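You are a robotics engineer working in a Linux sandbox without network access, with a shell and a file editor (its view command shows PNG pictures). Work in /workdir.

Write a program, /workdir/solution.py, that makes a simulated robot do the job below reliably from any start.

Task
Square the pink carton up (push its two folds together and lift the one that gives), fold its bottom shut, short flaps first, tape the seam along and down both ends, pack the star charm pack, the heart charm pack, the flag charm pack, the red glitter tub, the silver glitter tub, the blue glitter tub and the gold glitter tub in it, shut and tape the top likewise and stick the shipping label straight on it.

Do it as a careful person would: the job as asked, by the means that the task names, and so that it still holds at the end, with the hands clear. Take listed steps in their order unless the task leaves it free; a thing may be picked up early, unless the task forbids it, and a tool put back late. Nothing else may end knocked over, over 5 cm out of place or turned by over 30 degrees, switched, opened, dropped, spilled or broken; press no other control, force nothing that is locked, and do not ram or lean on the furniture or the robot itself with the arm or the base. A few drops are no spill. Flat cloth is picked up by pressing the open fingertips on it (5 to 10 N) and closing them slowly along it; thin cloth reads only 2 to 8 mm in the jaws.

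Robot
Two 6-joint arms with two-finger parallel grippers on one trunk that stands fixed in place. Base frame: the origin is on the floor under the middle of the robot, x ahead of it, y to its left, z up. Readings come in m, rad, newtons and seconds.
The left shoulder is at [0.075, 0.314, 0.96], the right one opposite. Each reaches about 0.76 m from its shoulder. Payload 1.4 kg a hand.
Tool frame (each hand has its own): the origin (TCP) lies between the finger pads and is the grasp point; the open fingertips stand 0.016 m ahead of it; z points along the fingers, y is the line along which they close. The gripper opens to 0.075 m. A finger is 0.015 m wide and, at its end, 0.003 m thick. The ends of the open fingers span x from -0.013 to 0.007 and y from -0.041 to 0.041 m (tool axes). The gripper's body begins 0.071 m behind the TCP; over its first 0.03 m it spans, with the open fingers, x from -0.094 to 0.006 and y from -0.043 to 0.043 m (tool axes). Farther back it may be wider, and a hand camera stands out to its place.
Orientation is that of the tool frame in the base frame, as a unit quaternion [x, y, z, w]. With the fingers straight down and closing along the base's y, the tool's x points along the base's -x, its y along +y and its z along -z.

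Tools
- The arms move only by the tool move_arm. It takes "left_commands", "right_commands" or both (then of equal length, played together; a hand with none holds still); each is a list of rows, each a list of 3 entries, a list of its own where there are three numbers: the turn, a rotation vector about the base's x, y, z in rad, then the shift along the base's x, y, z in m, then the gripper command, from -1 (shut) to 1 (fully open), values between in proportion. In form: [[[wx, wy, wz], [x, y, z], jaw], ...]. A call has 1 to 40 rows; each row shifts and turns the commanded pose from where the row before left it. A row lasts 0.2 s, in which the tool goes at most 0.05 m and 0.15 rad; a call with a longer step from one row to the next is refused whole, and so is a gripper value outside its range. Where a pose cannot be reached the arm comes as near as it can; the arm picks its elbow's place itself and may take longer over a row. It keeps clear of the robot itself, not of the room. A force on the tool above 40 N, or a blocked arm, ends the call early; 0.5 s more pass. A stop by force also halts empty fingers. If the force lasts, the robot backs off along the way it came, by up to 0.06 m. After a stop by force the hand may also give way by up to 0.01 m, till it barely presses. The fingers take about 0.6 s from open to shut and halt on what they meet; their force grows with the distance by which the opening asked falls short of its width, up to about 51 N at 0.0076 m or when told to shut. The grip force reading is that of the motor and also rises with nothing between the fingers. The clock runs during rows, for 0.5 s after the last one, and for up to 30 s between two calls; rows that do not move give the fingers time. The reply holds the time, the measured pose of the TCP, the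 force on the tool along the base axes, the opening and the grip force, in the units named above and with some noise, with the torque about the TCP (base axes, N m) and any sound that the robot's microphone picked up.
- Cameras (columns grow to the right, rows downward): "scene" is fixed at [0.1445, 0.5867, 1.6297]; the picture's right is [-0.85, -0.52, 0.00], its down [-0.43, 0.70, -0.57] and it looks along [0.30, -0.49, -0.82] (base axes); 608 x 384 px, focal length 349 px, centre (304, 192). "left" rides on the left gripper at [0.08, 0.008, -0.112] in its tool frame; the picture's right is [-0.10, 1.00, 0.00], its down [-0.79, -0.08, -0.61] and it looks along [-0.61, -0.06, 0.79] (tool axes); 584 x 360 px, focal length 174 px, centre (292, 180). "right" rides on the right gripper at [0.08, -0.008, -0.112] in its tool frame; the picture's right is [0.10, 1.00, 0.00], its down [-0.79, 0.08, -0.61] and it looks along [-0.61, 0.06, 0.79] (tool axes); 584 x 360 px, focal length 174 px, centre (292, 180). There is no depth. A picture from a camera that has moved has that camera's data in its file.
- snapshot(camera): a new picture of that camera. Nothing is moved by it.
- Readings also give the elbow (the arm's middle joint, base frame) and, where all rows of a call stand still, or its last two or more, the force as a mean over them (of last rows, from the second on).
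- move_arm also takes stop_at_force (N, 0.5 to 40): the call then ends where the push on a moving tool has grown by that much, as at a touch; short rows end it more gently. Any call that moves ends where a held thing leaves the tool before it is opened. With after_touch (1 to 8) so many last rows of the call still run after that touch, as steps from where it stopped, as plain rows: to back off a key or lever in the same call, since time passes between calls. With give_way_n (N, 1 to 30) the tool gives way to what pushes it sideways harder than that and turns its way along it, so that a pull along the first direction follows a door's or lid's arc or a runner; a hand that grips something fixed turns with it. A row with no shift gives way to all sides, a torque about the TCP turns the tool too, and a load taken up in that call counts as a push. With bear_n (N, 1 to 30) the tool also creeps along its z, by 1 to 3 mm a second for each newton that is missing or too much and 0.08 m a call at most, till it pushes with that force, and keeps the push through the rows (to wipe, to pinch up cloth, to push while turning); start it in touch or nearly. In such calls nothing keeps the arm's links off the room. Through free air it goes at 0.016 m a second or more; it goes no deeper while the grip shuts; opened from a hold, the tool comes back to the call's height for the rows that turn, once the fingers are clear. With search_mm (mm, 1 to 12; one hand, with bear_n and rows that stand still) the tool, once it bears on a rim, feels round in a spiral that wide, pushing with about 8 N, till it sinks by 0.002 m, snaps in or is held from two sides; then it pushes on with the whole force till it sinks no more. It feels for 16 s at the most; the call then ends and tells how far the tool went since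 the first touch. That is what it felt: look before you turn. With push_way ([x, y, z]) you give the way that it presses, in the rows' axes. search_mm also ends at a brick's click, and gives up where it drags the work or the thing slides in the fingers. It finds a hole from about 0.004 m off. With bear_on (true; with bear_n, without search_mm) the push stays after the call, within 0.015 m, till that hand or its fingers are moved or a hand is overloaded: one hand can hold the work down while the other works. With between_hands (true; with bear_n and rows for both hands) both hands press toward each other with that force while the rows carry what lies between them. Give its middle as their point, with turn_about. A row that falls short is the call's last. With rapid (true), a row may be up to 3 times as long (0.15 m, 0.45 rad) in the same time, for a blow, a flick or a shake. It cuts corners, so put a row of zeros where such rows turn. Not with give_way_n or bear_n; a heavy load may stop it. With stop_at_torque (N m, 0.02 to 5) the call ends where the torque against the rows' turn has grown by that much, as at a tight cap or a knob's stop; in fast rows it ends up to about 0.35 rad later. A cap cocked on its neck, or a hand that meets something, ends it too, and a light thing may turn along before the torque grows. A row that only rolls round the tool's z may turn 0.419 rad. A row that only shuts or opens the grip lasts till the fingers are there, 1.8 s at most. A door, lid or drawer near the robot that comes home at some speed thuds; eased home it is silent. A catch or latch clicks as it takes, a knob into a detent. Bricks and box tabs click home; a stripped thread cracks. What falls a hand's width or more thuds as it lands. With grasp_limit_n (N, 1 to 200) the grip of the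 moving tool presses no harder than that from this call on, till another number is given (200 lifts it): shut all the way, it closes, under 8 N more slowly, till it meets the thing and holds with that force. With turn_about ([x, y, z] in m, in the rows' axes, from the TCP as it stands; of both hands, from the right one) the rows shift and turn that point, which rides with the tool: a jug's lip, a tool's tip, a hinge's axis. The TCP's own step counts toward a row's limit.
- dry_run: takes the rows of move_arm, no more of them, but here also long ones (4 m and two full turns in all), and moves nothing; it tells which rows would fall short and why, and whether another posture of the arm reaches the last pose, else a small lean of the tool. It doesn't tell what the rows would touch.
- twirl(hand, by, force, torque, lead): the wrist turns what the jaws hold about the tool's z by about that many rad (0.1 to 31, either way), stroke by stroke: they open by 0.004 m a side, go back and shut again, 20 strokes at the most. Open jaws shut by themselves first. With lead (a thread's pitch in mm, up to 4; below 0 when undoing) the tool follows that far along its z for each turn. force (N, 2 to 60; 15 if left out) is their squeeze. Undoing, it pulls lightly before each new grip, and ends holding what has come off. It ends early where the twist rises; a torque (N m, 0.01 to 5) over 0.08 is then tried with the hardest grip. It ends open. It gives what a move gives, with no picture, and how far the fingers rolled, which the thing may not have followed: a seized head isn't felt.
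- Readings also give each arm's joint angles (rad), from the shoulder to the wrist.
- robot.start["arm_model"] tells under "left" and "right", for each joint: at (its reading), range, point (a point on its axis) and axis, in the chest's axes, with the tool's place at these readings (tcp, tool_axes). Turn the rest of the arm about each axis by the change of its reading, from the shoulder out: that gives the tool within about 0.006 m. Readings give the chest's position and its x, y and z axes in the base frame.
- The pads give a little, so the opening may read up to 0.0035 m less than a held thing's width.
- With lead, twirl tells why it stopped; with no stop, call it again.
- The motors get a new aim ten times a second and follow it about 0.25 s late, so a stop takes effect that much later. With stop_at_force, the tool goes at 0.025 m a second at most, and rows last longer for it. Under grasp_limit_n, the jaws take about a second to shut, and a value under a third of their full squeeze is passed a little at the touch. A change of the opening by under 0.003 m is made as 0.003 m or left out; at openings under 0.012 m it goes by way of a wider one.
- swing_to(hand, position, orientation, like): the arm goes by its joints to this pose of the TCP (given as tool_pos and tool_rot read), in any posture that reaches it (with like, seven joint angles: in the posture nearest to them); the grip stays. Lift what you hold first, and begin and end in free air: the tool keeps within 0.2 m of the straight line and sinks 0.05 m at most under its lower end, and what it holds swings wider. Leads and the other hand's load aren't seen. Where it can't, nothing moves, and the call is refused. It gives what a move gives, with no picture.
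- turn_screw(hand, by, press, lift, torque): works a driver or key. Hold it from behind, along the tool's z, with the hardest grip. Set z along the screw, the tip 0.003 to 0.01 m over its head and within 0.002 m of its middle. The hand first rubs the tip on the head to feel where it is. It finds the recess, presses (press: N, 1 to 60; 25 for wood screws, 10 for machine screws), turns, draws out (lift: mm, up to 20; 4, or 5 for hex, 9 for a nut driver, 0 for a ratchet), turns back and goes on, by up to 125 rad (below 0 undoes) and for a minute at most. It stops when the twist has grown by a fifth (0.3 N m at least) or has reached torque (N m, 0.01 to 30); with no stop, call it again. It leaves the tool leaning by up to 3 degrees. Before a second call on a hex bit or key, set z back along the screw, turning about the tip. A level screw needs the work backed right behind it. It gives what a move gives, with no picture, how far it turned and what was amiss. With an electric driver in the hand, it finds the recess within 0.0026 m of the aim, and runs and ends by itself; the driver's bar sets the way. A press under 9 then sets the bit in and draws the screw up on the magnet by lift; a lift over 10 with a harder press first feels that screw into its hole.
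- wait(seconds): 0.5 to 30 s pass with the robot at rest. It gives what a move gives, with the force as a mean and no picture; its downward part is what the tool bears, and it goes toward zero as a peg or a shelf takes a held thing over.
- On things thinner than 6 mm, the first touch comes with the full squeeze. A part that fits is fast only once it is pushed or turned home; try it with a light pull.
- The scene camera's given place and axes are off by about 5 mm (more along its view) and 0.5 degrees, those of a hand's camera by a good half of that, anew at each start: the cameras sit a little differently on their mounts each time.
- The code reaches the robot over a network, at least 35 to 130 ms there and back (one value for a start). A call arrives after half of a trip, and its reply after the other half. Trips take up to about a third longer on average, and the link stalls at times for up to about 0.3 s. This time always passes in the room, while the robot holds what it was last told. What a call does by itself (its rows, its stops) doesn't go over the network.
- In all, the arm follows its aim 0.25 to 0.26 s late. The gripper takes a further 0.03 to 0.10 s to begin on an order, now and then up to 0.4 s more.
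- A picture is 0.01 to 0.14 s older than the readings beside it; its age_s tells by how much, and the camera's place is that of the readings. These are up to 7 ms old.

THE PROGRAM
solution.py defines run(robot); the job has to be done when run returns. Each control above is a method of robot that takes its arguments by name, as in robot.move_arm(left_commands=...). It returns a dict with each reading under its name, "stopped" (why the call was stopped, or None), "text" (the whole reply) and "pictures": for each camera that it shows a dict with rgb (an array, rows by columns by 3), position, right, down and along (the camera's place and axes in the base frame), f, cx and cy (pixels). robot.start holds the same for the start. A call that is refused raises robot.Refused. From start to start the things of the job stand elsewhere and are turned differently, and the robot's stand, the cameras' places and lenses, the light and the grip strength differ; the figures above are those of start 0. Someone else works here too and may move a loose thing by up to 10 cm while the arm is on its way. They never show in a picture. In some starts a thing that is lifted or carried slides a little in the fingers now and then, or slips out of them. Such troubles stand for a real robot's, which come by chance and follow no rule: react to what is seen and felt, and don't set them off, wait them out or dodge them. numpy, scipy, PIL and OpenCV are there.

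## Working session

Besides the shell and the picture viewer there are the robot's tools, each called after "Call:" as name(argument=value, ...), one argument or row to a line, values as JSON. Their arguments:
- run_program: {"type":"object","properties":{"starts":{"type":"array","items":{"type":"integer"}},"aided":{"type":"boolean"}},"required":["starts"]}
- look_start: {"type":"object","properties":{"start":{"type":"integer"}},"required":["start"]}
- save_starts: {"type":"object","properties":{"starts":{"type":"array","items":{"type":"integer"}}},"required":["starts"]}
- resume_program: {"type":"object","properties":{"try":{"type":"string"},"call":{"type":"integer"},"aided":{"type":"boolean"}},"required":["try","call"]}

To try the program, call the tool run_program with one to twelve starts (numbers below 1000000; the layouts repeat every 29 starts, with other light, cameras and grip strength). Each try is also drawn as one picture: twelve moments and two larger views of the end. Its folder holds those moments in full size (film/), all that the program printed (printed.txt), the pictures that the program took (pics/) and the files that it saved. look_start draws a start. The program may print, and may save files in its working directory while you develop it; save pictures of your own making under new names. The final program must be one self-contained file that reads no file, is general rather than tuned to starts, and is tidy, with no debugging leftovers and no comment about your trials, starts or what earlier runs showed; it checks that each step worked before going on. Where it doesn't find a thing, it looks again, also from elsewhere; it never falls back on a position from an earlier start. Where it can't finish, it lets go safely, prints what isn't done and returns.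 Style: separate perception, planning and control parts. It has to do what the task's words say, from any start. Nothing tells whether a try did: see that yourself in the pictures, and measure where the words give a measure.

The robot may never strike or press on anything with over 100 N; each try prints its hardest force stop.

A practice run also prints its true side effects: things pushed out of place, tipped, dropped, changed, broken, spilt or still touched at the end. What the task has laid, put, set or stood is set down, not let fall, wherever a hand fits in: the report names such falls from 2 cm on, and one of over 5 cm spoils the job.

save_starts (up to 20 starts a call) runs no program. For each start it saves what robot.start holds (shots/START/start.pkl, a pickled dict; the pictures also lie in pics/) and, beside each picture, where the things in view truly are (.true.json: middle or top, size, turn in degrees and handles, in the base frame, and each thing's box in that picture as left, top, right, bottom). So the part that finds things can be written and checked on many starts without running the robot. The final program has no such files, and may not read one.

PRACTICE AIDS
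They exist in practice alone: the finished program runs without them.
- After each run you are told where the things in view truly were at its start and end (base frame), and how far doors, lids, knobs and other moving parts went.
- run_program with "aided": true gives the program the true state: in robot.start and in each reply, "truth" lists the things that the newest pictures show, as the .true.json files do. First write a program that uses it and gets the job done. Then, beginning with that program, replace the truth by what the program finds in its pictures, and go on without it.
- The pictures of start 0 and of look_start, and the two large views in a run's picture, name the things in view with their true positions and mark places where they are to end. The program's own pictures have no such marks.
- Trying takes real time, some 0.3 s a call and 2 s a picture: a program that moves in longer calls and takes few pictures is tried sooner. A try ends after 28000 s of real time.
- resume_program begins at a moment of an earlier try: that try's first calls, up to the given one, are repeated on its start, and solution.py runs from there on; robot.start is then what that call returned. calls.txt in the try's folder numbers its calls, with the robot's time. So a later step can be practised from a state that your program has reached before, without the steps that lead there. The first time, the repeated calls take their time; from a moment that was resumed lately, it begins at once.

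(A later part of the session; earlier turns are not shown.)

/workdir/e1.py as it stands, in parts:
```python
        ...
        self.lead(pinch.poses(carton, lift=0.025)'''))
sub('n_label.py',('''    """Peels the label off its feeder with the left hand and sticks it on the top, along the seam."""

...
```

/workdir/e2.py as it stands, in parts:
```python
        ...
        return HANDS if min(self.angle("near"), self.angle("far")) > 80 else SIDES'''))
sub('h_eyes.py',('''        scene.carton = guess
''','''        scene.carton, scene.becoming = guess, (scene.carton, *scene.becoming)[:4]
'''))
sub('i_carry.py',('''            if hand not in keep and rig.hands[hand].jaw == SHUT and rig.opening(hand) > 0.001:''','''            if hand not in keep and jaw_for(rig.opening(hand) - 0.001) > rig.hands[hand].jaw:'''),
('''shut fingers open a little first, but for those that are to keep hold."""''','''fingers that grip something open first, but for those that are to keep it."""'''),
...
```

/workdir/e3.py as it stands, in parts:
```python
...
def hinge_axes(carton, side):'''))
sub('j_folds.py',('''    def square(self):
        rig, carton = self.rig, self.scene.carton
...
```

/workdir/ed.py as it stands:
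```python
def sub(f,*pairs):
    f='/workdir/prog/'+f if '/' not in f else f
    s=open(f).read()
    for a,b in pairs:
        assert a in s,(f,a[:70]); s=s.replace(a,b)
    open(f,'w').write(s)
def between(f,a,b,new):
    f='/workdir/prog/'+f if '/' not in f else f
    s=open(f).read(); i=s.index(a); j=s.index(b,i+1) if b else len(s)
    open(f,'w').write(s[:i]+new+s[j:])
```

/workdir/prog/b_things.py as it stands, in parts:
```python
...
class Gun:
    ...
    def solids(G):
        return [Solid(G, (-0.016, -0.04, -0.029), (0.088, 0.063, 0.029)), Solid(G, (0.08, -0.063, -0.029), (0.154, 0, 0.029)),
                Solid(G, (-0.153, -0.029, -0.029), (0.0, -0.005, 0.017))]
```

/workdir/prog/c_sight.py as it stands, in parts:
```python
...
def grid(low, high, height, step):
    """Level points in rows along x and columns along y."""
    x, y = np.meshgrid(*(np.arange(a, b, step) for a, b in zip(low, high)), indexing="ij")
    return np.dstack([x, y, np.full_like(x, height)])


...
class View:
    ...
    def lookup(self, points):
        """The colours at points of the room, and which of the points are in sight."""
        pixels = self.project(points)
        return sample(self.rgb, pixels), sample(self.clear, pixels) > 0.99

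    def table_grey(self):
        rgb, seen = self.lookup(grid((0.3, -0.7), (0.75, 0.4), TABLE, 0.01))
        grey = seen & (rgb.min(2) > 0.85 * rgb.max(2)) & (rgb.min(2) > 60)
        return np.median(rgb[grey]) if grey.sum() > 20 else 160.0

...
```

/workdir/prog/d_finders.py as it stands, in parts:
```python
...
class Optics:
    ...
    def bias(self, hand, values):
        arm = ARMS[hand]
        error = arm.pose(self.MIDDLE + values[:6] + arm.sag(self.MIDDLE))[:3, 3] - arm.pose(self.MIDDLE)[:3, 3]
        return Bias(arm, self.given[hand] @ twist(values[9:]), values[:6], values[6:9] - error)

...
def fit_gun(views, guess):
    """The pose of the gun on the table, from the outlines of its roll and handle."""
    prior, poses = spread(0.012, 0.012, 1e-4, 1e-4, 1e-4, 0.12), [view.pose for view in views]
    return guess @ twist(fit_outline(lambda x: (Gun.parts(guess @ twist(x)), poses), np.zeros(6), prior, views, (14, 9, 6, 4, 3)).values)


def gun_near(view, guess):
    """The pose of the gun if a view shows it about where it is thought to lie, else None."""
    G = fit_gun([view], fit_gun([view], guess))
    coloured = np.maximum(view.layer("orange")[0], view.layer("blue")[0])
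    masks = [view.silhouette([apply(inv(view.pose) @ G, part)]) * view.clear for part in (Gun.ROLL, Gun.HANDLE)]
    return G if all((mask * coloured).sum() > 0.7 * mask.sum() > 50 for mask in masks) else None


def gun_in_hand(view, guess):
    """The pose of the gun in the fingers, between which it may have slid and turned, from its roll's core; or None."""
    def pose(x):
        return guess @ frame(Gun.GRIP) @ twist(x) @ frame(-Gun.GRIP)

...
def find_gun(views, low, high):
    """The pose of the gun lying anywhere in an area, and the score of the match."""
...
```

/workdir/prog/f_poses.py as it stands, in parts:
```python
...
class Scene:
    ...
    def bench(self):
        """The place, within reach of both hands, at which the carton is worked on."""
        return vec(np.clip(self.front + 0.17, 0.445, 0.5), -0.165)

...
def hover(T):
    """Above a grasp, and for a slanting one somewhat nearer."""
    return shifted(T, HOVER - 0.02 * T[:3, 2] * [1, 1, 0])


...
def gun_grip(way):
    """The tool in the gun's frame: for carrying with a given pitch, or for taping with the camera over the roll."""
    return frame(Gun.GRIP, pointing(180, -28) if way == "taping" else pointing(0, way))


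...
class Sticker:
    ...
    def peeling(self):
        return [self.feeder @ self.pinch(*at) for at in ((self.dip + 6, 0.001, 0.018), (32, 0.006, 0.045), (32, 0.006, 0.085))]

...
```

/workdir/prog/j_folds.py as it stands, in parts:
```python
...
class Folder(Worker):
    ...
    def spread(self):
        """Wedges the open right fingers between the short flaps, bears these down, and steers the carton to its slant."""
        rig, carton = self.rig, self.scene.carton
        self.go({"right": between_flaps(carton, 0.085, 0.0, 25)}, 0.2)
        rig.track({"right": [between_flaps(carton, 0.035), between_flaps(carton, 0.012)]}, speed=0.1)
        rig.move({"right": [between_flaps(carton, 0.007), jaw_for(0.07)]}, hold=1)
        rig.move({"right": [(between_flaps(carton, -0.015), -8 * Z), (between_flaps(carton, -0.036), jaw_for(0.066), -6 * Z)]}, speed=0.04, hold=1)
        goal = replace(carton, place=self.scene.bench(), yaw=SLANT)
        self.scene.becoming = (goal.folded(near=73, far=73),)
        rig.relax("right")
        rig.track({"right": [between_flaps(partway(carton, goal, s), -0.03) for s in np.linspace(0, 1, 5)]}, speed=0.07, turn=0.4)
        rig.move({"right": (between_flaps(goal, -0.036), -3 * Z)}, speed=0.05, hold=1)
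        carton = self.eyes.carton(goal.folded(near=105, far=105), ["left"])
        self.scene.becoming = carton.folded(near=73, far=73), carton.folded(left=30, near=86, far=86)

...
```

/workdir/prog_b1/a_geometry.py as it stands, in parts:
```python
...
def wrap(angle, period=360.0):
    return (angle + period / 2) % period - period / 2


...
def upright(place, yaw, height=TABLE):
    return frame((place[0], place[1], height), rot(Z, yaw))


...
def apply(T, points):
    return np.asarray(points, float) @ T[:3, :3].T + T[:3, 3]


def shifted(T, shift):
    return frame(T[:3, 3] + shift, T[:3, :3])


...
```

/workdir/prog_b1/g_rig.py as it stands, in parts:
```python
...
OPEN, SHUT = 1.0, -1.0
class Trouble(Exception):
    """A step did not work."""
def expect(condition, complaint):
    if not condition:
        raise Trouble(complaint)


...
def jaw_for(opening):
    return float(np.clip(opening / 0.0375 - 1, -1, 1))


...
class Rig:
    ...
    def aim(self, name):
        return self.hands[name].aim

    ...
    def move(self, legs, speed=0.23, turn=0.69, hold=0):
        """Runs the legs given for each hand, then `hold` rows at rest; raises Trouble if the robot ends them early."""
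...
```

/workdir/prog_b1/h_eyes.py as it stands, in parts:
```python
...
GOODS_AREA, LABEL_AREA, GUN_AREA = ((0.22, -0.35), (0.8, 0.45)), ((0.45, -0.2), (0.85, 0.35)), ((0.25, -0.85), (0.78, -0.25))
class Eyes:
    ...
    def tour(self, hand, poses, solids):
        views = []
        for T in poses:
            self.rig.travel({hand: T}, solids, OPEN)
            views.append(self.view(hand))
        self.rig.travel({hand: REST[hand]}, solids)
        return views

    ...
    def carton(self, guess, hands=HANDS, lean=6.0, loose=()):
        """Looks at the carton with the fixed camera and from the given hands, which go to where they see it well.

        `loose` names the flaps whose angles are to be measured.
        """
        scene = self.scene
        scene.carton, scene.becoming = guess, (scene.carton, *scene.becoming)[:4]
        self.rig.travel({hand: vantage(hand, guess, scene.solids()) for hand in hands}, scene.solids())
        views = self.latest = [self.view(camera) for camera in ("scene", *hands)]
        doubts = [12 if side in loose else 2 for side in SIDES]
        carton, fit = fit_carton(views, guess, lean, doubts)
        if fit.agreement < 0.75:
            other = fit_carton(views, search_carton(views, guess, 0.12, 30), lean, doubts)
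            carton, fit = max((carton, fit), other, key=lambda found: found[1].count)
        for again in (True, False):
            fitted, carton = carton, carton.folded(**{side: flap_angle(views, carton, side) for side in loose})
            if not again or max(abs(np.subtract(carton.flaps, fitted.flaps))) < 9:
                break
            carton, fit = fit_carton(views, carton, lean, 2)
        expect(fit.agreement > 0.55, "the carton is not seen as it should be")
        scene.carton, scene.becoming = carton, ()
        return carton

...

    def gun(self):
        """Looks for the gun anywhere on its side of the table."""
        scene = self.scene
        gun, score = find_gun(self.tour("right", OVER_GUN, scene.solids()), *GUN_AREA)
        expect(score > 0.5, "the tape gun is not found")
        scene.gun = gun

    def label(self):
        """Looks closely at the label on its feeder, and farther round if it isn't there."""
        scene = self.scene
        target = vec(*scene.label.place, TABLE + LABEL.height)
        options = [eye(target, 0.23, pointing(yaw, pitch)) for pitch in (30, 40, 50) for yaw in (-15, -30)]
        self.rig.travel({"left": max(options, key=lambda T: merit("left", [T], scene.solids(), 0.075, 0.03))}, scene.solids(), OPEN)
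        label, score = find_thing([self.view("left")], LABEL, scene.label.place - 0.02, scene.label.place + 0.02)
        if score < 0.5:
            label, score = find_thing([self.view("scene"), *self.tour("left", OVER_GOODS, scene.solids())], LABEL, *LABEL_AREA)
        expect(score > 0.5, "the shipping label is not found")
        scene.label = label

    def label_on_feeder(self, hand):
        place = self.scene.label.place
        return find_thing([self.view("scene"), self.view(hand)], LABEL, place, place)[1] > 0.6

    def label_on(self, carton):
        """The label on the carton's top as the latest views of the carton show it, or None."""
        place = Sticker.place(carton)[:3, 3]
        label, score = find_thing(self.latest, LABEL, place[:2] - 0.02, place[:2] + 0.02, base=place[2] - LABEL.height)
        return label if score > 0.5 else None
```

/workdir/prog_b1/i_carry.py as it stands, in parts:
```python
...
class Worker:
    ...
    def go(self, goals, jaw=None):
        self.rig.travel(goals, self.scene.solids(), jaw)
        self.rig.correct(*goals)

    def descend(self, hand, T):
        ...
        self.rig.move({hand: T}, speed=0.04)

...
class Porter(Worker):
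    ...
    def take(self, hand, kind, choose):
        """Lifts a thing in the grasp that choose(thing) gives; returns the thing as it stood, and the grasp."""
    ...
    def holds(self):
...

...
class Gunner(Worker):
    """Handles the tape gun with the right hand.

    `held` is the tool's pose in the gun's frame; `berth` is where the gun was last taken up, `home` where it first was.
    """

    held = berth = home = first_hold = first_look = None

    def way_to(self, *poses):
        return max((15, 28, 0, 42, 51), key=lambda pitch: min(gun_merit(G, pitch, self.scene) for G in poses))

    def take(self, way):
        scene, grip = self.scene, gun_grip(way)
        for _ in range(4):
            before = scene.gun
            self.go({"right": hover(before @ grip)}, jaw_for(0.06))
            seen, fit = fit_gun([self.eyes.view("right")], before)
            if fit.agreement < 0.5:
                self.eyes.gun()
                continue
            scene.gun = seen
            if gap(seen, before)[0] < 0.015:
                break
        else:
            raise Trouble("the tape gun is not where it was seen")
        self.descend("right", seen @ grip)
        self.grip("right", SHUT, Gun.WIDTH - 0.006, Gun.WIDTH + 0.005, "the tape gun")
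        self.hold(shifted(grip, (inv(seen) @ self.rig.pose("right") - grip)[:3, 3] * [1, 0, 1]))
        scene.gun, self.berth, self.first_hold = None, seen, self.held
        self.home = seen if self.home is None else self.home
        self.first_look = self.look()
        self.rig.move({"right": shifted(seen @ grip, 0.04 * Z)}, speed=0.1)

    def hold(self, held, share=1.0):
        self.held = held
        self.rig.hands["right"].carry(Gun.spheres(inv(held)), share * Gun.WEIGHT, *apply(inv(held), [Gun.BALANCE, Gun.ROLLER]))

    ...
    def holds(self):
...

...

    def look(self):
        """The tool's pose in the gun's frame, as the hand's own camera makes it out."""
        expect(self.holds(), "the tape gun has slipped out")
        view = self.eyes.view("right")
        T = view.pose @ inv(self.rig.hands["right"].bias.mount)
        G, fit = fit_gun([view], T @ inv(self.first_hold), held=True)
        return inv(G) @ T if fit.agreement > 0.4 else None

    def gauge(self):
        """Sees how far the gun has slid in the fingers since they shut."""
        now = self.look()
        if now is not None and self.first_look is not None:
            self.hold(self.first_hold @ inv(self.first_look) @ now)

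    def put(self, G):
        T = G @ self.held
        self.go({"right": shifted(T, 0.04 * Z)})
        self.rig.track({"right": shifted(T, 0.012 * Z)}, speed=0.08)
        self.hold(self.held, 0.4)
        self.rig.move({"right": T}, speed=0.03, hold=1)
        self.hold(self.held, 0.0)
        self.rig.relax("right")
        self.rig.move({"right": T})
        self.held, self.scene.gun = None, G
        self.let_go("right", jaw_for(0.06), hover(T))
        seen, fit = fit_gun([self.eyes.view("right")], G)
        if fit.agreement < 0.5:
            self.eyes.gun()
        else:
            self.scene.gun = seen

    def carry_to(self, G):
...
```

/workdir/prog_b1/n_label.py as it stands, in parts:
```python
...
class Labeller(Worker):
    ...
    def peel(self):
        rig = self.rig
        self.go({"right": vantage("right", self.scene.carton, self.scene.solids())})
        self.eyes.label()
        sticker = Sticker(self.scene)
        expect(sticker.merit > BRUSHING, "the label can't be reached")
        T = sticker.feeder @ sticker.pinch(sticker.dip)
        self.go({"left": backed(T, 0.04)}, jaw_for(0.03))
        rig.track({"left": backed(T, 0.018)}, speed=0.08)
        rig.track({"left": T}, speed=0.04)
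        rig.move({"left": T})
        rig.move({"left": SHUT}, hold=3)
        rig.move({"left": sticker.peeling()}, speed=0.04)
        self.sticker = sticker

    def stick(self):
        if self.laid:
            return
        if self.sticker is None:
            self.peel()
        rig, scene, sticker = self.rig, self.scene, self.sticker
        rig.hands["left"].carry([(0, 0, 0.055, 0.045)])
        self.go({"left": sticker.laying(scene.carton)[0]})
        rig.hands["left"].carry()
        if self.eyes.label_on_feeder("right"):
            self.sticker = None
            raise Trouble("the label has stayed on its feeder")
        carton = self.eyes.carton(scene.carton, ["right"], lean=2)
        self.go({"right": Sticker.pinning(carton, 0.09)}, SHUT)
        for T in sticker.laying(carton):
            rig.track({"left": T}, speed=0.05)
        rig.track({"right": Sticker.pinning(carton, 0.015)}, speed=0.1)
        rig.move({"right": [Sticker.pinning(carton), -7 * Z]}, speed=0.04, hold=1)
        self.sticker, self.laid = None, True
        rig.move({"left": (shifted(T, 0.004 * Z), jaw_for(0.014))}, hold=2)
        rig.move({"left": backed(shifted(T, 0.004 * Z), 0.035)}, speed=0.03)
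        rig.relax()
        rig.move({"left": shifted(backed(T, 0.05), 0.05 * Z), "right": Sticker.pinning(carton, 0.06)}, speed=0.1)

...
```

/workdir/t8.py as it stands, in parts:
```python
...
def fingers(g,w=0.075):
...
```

View /workdir/v/a.png

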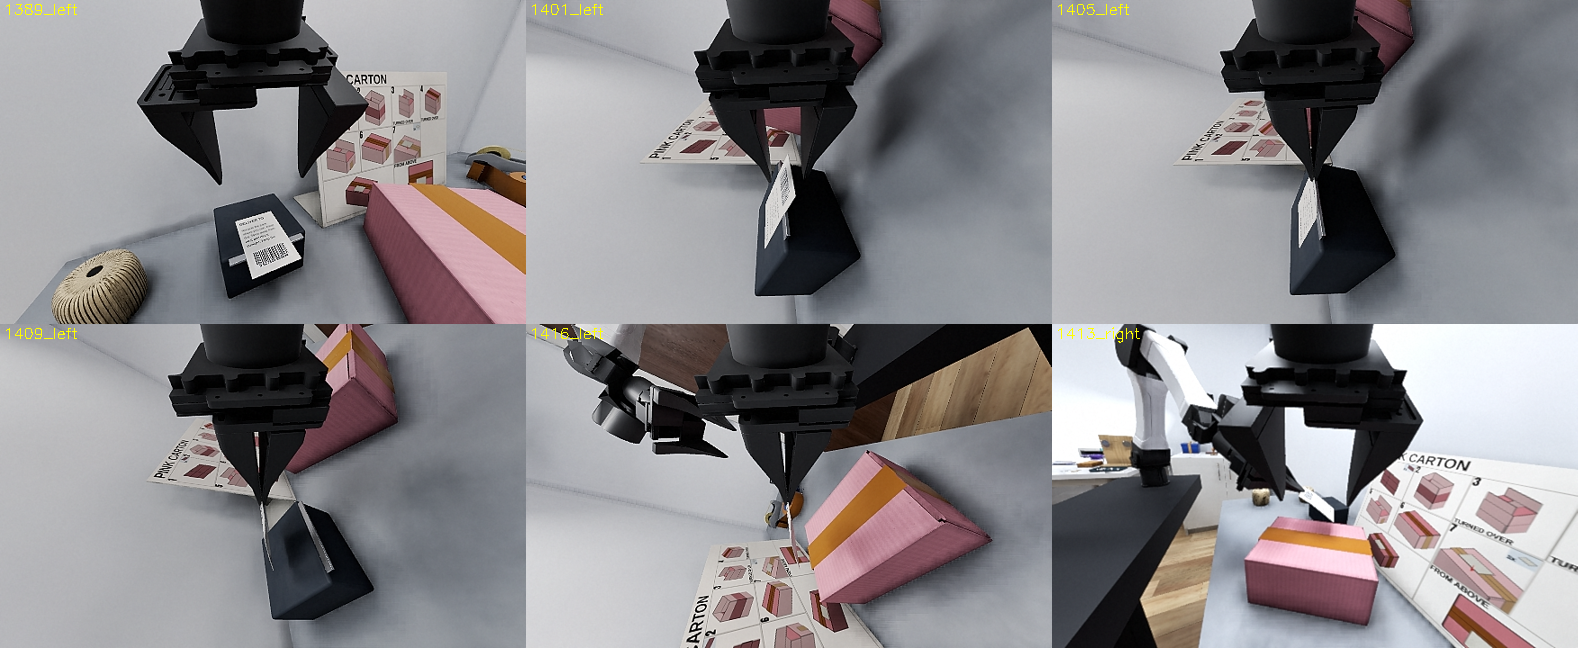

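```bash
cd /workdir; python3 - <<'E'
from ed import *
# gun
between('h_eyes.py','    def gun(self):','    def label(self):','''    def gun(self, guess=None):
        """Looks for the gun: first under the right hand if it is thought to lie there, then all over its side of the table."""
        scene = self.scene
        gun = None if guess is None else gun_near(self.view("right"), guess)
        if gun is None:
            gun, score = find_gun(self.tour("right", OVER_GUN, scene.solids()), *GUN_AREA)
            expect(score > 0.5, "the tape gun is not found")
        scene.gun = gun

''')
between('h_eyes.py','    def label_on_feeder','    def label_on(self','''    def label_on_feeder(self):
        """Tells whether the left hand, which is above the dark feeder, still sees white on it."""
        view, label = self.view("left"), self.scene.label
        rgb, seen = view.lookup(apply(upright(label.place, wrap(label.yaw, 180)), grid((0, -0.022), (0.04, 0.024), LABEL.height, 0.004)))
        return seen.any() and (rgb[seen].min(1) > 0.7 * view.table_grey()).mean() > 0.5

''')
between('i_carry.py','    held = berth = home','    def way_to','''    held = berth = home = None

''')
between('i_carry.py','    def take(self, way):','    def hold(self','''    def take(self, way):
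        scene, grip = self.scene, gun_grip(way)
        for _ in range(4):
            before = scene.gun
            self.go({"right": hover(before @ grip)}, jaw_for(0.06))
            self.eyes.gun(before)
            if gap(scene.gun, before)[0] < 0.015:
                break
        else:
            raise Trouble("the tape gun is not where it was seen")
        seen = scene.gun
        if gap(self.rig.aim("right"), hover(seen @ grip))[0] > 0.03:
            self.go({"right": hover(seen @ grip)}, jaw_for(0.06))
        self.descend("right", seen @ grip)
        self.grip("right", SHUT, Gun.WIDTH - 0.006, Gun.WIDTH + 0.005, "the tape gun")
        self.hold(shifted(grip, (inv(seen) @ self.rig.pose("right") - grip)[:3, 3] * [1, 0, 1]))
        scene.gun, self.berth = None, seen
        self.home = seen if self.home is None else self.home
        self.rig.move({"right": shifted(seen @ grip, 0.04 * Z)}, speed=0.1)

''')
between('i_carry.py','    def look(self):','    def put(self','''    def gauge(self):
        """Sees with the hand's own camera just how the gun sits in the fingers."""
        expect(self.holds(), "the tape gun has slipped out")
        view = self.eyes.view("right")
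        T = view.pose @ inv(self.rig.hands["right"].bias.mount)
        G = gun_in_hand(view, T @ inv(self.held))
        expect(G is not None, "the tape gun has turned in the fingers")
        self.hold(inv(G) @ T)

''')
sub('i_carry.py',('''        seen, fit = fit_gun([self.eyes.view("right")], G)
        if fit.agreement < 0.5:
            self.eyes.gun()
        else:
            self.scene.gun = seen
''','''        self.eyes.gun(G)
'''))
sub('h_eyes.py',('fit.agreement > 0.55, "the carton is not','fit.agreement > 0.45, "the carton is not'))
# label
sub('n_label.py',('''        rig.move({"left": sticker.peeling()}, speed=0.04)
''','''        rig.move({"left": sticker.peeling()}, speed=0.04)
        expect(not self.eyes.label_on_feeder(), "the label has stayed on its feeder")
'''),('''        if self.eyes.label_on_feeder("right"):
            self.sticker = None
            raise Trouble("the label has stayed on its feeder")
''',''))
sub('j_folds.py',("goal = replace(carton, place=self.scene.bench(), yaw=SLANT)","goal = replace(carton, place=self.scene.bench() - [0, 0.012], yaw=SLANT - 5)"))
E
cat dry.py
```

```text
"""kinematic dry run with oracle eyes: python3 dry.py [-f FIRST_STEP] [-l LAST] START.."""
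import sys,os,pickle,time,traceback
sys.path.insert(0,'/workdir/prog')
from z_job import *
import z_job,h_eyes
np.set_printoptions(precision=3,suppress=True,linewidth=220)
W=pickle.load(open('/workdir/worlds.pkl','rb'))
MODS=[m for m in list(sys.modules.values()) if '/prog/' in (getattr(m,'__file__',None) or '')]
def soft(ok,why):
    if not ok and ('reach' in why or 'room' in why): raise Trouble(why)
for m in MODS:
    m.expect=soft; m.search_carton=lambda v,g,*a:g; m.flap_angle=lambda v,c,s:c.angle(s); m.fit_gun=lambda v,g,**k:(g,Fit(0,0,1,99)); m.fit_carton=lambda v,g,*a:(g,Fit(0,0,1,99))
FAULT=float(os.environ.get('FAULT',0))
class Fake:
    class Refused(Exception): pass
    def __init__(s,n):
        s.start=pickle.load(open(f'/workdir/shots/{n%29}/start.pkl','rb')); s.now={k:v for k,v in s.start.items() if k!='pictures'}
        s.T={h:read_pose(s.now,h) for h in HANDS}; s.worst={}; s.job=None; s.moving=[]
    def note(s,key,v,more=''):
        if v<s.worst.get(key,(9,))[0]:
            f=[f for f in traceback.extract_stack() if ('/prog/' in f.filename or f.name=='survey') and f.name not in('move','play','track','travel','go','anchor')][-1]; s.worst[key]=(v,f'{f.name}:{f.lineno}{more and chr(47)+more}')
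    def put(s):
        B={}
        for h in HANDS:
            q,r=ARMS[h].solve(s.T[h]); s.note('room '+h[0],r)
            s.now[h+'_tool_pos']=s.T[h][:3,3].tolist(); s.now[h+'_tool_rot']=Rotation.from_matrix(s.T[h][:3,:3]).as_quat().tolist()
            H=s.job.rig.hands[h]; B[h]=spheres_at(h,H.bias.true(s.T[h],-H.effort(H.aim,NO_PUSH)/Arm.STIFFNESS),s.now[h+'_width'],H.load)
            sc=s.job.eyes.scene
            if sc:
                s.note('clutter',clearance(B[h],sc.clutter+STAND),f'{h[0]}{np.argmin([clearance(b[None],sc.clutter+STAND) for b in B[h]])}' if clearance(B[h],sc.clutter+STAND)<0.01 else '')
                others=sc.solids('table','carton')[len(STAND)+len(sc.clutter):]
                if others: s.note('things',clearance(B[h][[0,1,2,3,4,5,6,7,-1]],others))
            if sc and any(f.name=='travel' for f in traceback.extract_stack()) and h in s.moving:
                P=[]
                for part in sc.carton.parts()[:8]:
                    F=frame(part[0],np.column_stack([unit(part[k]-part[0]) for k in (4,2,1)])); p=apply(inv(F),part); P.append(Solid(F,p.min(0),p.max(0)))
                s.note('carton',clearance(B[h],P),f'{h[0]}{np.argmin([clearance(b[None],P) for b in B[h]])}' if clearance(B[h],P)<0.01 else '')
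        big=lambda b:b[b[:,3]>0.015]
        s.note('arms',clearance(big(B['left']),STAND[:0]+[Solid(frame(),(9,9,9),(10,10,10))],big(B['right'])))
    def move_arm(s,**k):
        n=max(map(len,k.values())); s.moving=[key[:-9] for key in k]
        for i in range(n):
            for key,rows in k.items():
                h=key[:-9]; w,d,j=rows[i]; assert len(rows)==n and np.linalg.norm(d)<=0.05 and np.linalg.norm(w)<=0.15,(w,d)
                s.T[h]=frame(s.T[h][:3,3]+d,matrix(w)@s.T[h][:3,:3]); s.now[h+'_width']=(j+1)*0.0375 if not(len(s.job.rig.hands[h].load) and FAULT) else max(0.023,(j+1)*0.0375+0.004)
            s.put()
        s.now['time']+=0.2*n+0.6; s.now['stopped']=None
        if FAULT and s.job.eyes.scene and np.random.rand()<FAULT:
            s.now['stopped']='force'; print('   fault at',[f.name for f in traceback.extract_stack() if '/prog/' in f.filename][1:5])
        return dict(s.now)
    def swing_to(s,hand,position,orientation): s.T[hand]=frame(position,Rotation.from_quat(orientation).as_matrix()); s.put(); return dict(s.now)
    def wait(s,seconds): s.now['time']+=seconds; return dict(s.now)
def world(n):
    w=W[n]
    if isinstance(w,Scene): return copy.deepcopy(w)
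    c,G,goods,front,side,S,label=w; return Scene(c,{g.kind:g for g in goods},G,label,front,S+feeder(label),side)
def oracle(job,n):
    e=job.eyes
    def survey():
        job.rig.travel(REST,UNSURVEYED,OPEN); e.scene=world(n); return e.scene
    job.taper.taped=lambda:False
    z_job.Seam.feel=lambda *a:0; z_job.Seam.miss=lambda *a:0*Z
    e.survey=survey; e.view=lambda *c:None; job.gunner.look=lambda:None; job.taper.start=lambda seam:job.rig.move({'right':[seam.gun(s)@job.gunner.held for s in (Seam.READY,Seam.START)]}); e.thing=lambda h,t:t; e.goods=lambda k:None; e.label_on=lambda c:None; e.label_on_feeder=lambda h:False; h_eyes.find_thing=lambda v,k,*a,**kw:(e.scene.label,1)
    if hasattr(sys.modules['__main__'],'more'): more(job)
exec(open('/workdir/dry_more.py').read()) if os.path.exists('/workdir/dry_more.py') else None
if __name__=='__main__':
  a=sys.argv[1:]; first=last=None; every='-v' in a; a=[x for x in a if x!='-v']
  CK=None
  if '-c' in a: k=a.index('-c'); CK=a[k+1]; del a[k:k+2]
  if '-l' in a: k=a.index('-l'); last=a[k+1]; del a[k:k+2]
  if '-f' in a: k=a.index('-f'); first=a[k+1]; del a[k:k+2]
  for n in (map(int,a) if a else W):
    r=Fake(n); job=r.job=Job(r); oracle(job,n); t0=time.time(); out=[]; on=not first
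    done=[]
    if CK:
        c=pickle.load(open(CK,'rb')); job.rig.hands=c['hands']; job.eyes.scene=c['scene']; done=c['done']
        for name,d in c['own'].items(): (job if name=='job' else getattr(job,name)).__dict__.update(d)
        for h in HANDS: r.T[h]=job.rig.hands[h].sent
        for h in HANDS: r.now[h+'_tool_pos']=r.T[h][:3,3].tolist(); r.now[h+'_tool_rot']=Rotation.from_matrix(r.T[h][:3,:3]).as_quat().tolist()
    for words,step in job.steps():
        if words in done: continue
        r.worst={}; on=on or first in words
        try: job.persist(step) if FAULT else step()
        except Trouble as e: out.append(f'   TROUBLE {words}: {e} {[f"{f.name}:{f.lineno}" for f in traceback.extract_tb(e.__traceback__)][1:4]}'); break
        lim={'room l':0.1,'room r':0.1,'clutter':0.004,'things':0.0,'arms':0.012,'carton':0.008}
        bad=[f'{k} {v:.3f}@{w}' for k,(v,w) in r.worst.items() if v<lim[k] or every]
        if bad and on: out.append(f'   {words}: '+', '.join(bad))
        if last and last in words: break
    print(n,''.join(k.name[0] for k in job.eyes.scene.packed),f"t={r.now['time']:.0f} cpu={time.time()-t0:.0f}",*out,sep='\n' if out else ' ')
```

```bash
cd /workdir && wc -l prog/*.py && cat prog/k_tape.py
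```

```text
   218 prog/a_geometry.py
   211 prog/b_things.py
   274 prog/c_sight.py
   219 prog/d_finders.py
    47 prog/e_routes.py
   566 prog/f_poses.py
   207 prog/g_rig.py
   150 prog/h_eyes.py
   267 prog/i_carry.py
   185 prog/j_folds.py
   104 prog/k_tape.py
    73 prog/l_turn.py
    79 prog/m_pack.py
    72 prog/n_label.py
   105 prog/z_job.py
  2777 total
from j_folds import *

# ---------------------------------------------------------------------------------------------------------------------
# Control: taping
# ---------------------------------------------------------------------------------------------------------------------


class Taper(Worker):
    """Tapes the seam of the end that is up: the right hand rolls the gun, the left one holds the carton."""

    FORCE, EASED = 5.5, 4.8

    def __init__(self, rig, eyes, gunner, folder):
        super().__init__(rig, eyes)
        self.gunner, self.folder, self.stops = gunner, folder, 0

    def press(self, seam, station, force):
        self.rig.move({"right": (seam.gun(station) @ self.gunner.held, -force * seam.normal(station))}, speed=0.05)

    def roll(self, seam, stations):
        """Leads the roller through stations with an even force, following the surface where it is flat."""
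        rig, held = self.rig, self.gunner.held
        for station in stations:
            *_, slope, share = station
            for _ in range(3):
                if not self.go_on(lambda: self.press(seam, station, share * (self.EASED if slope == -90 else self.FORCE))):
                    continue
                if share == 1 and slope % 90:
                    break
                if share == 1:
                    seam.feel(station, rig.pose("right") @ inv(held))
                    rig.hands["right"].aim = seam.gun(station) @ held
                rig.correct("right", gain=0.5 if share == 1 else 0.8)
                if share == 1 or np.linalg.norm(seam.miss(station, rig.pose("right") @ inv(held))) < 0.006:
                    break

    def go_on(self, motion):
        """Tells whether a motion ran to its end. A few stops are put up with, as the tape ties the gun to the carton till it is cut."""
        try:
            motion()
        except Trouble:
            self.stops += 1
            if self.stops > 4 or not self.gunner.holds():
                raise
            return False
        return True

    def prepare(self):
        """Takes the gun to the far end of the carton, and shuts the flaps."""
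        scene, gunner = self.scene, self.gunner
        self.go({"left": vantage("left", scene.carton, scene.solids())})
        gunner.take_for_taping(scene.working_room())
        self.go({"right": Seam(scene.carton).gun(Seam.READY) @ gunner.held})
        gunner.gauge()
        self.eyes.carton(scene.carton, ["left"], lean=2)
        self.folder.hold_shut()

    def start(self, seam):
        """Presses the tape's end on the far wall, harder and harder till it is heard to take."""
        rig, held = self.rig, self.gunner.held
        rig.track({"right": [seam.gun(Seam.READY) @ held, seam.gun(Seam.START, 0.015) @ held]}, speed=0.1)
        rig.move({"left": -14 * Z})
        rig.correct("right")
        rig.heard = ""
        for force in (3, 5.5, 7, 8.5, 10):
            self.press(seam, Seam.START, force)
            if force > 3 and "rip" in rig.heard:
                return
        raise Trouble("the tape doesn't take")

    def steady(self, carton):
        """Takes the left fingers off the flaps, which the tape now holds, and bears down beside the tape's way."""
        rig = self.rig
        rig.relax("left")
        rig.move({"left": [astride(carton, 90, 0.02)[0], (steadying(carton, 0.025), SHUT)]}, speed=0.12)
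        rig.correct("left")
        rig.move({"left": [steadying(carton, 0.002), (steadying(carton), -18 * Z)]}, speed=0.05)
        rig.correct("left", gain=0.5)

    def taped(self):
        carton = self.scene.carton
        return not carton.loose() and min(tape_cover(self.eyes.latest, carton)) > 0.7

    def tape(self):
        if self.taped():
            return
        self.prepare()
        rig, scene, gunner = self.rig, self.scene, self.gunner
        carton, seam, self.stops = scene.carton, Seam(scene.carton), 0
        self.start(seam)
        self.roll(seam, [Seam.START] + Seam.RISE)
        self.go_on(lambda: self.steady(carton))
        self.roll(seam, Seam.RUN + Seam.FALL)
        for last in Seam.CUT:
            self.roll(seam, [last])
            if "snap" in rig.heard:
                break
        rig.relax()
        rig.move({"right": seam.gun(last, 0.02) @ gunner.held}, speed=0.06)
        rig.move({"left": steadying(carton, 0.05), "right": shifted(seam.gun(last, 0.03), 0.09 * Z) @ gunner.held}, speed=0.12)
        expect("snap" in rig.heard, "the tape was not cut")
        gunner.put(gunner.berth)
        self.eyes.carton(carton, lean=2)
        expect(self.taped(), "the tape doesn't lie along the seam and down the wall")
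```

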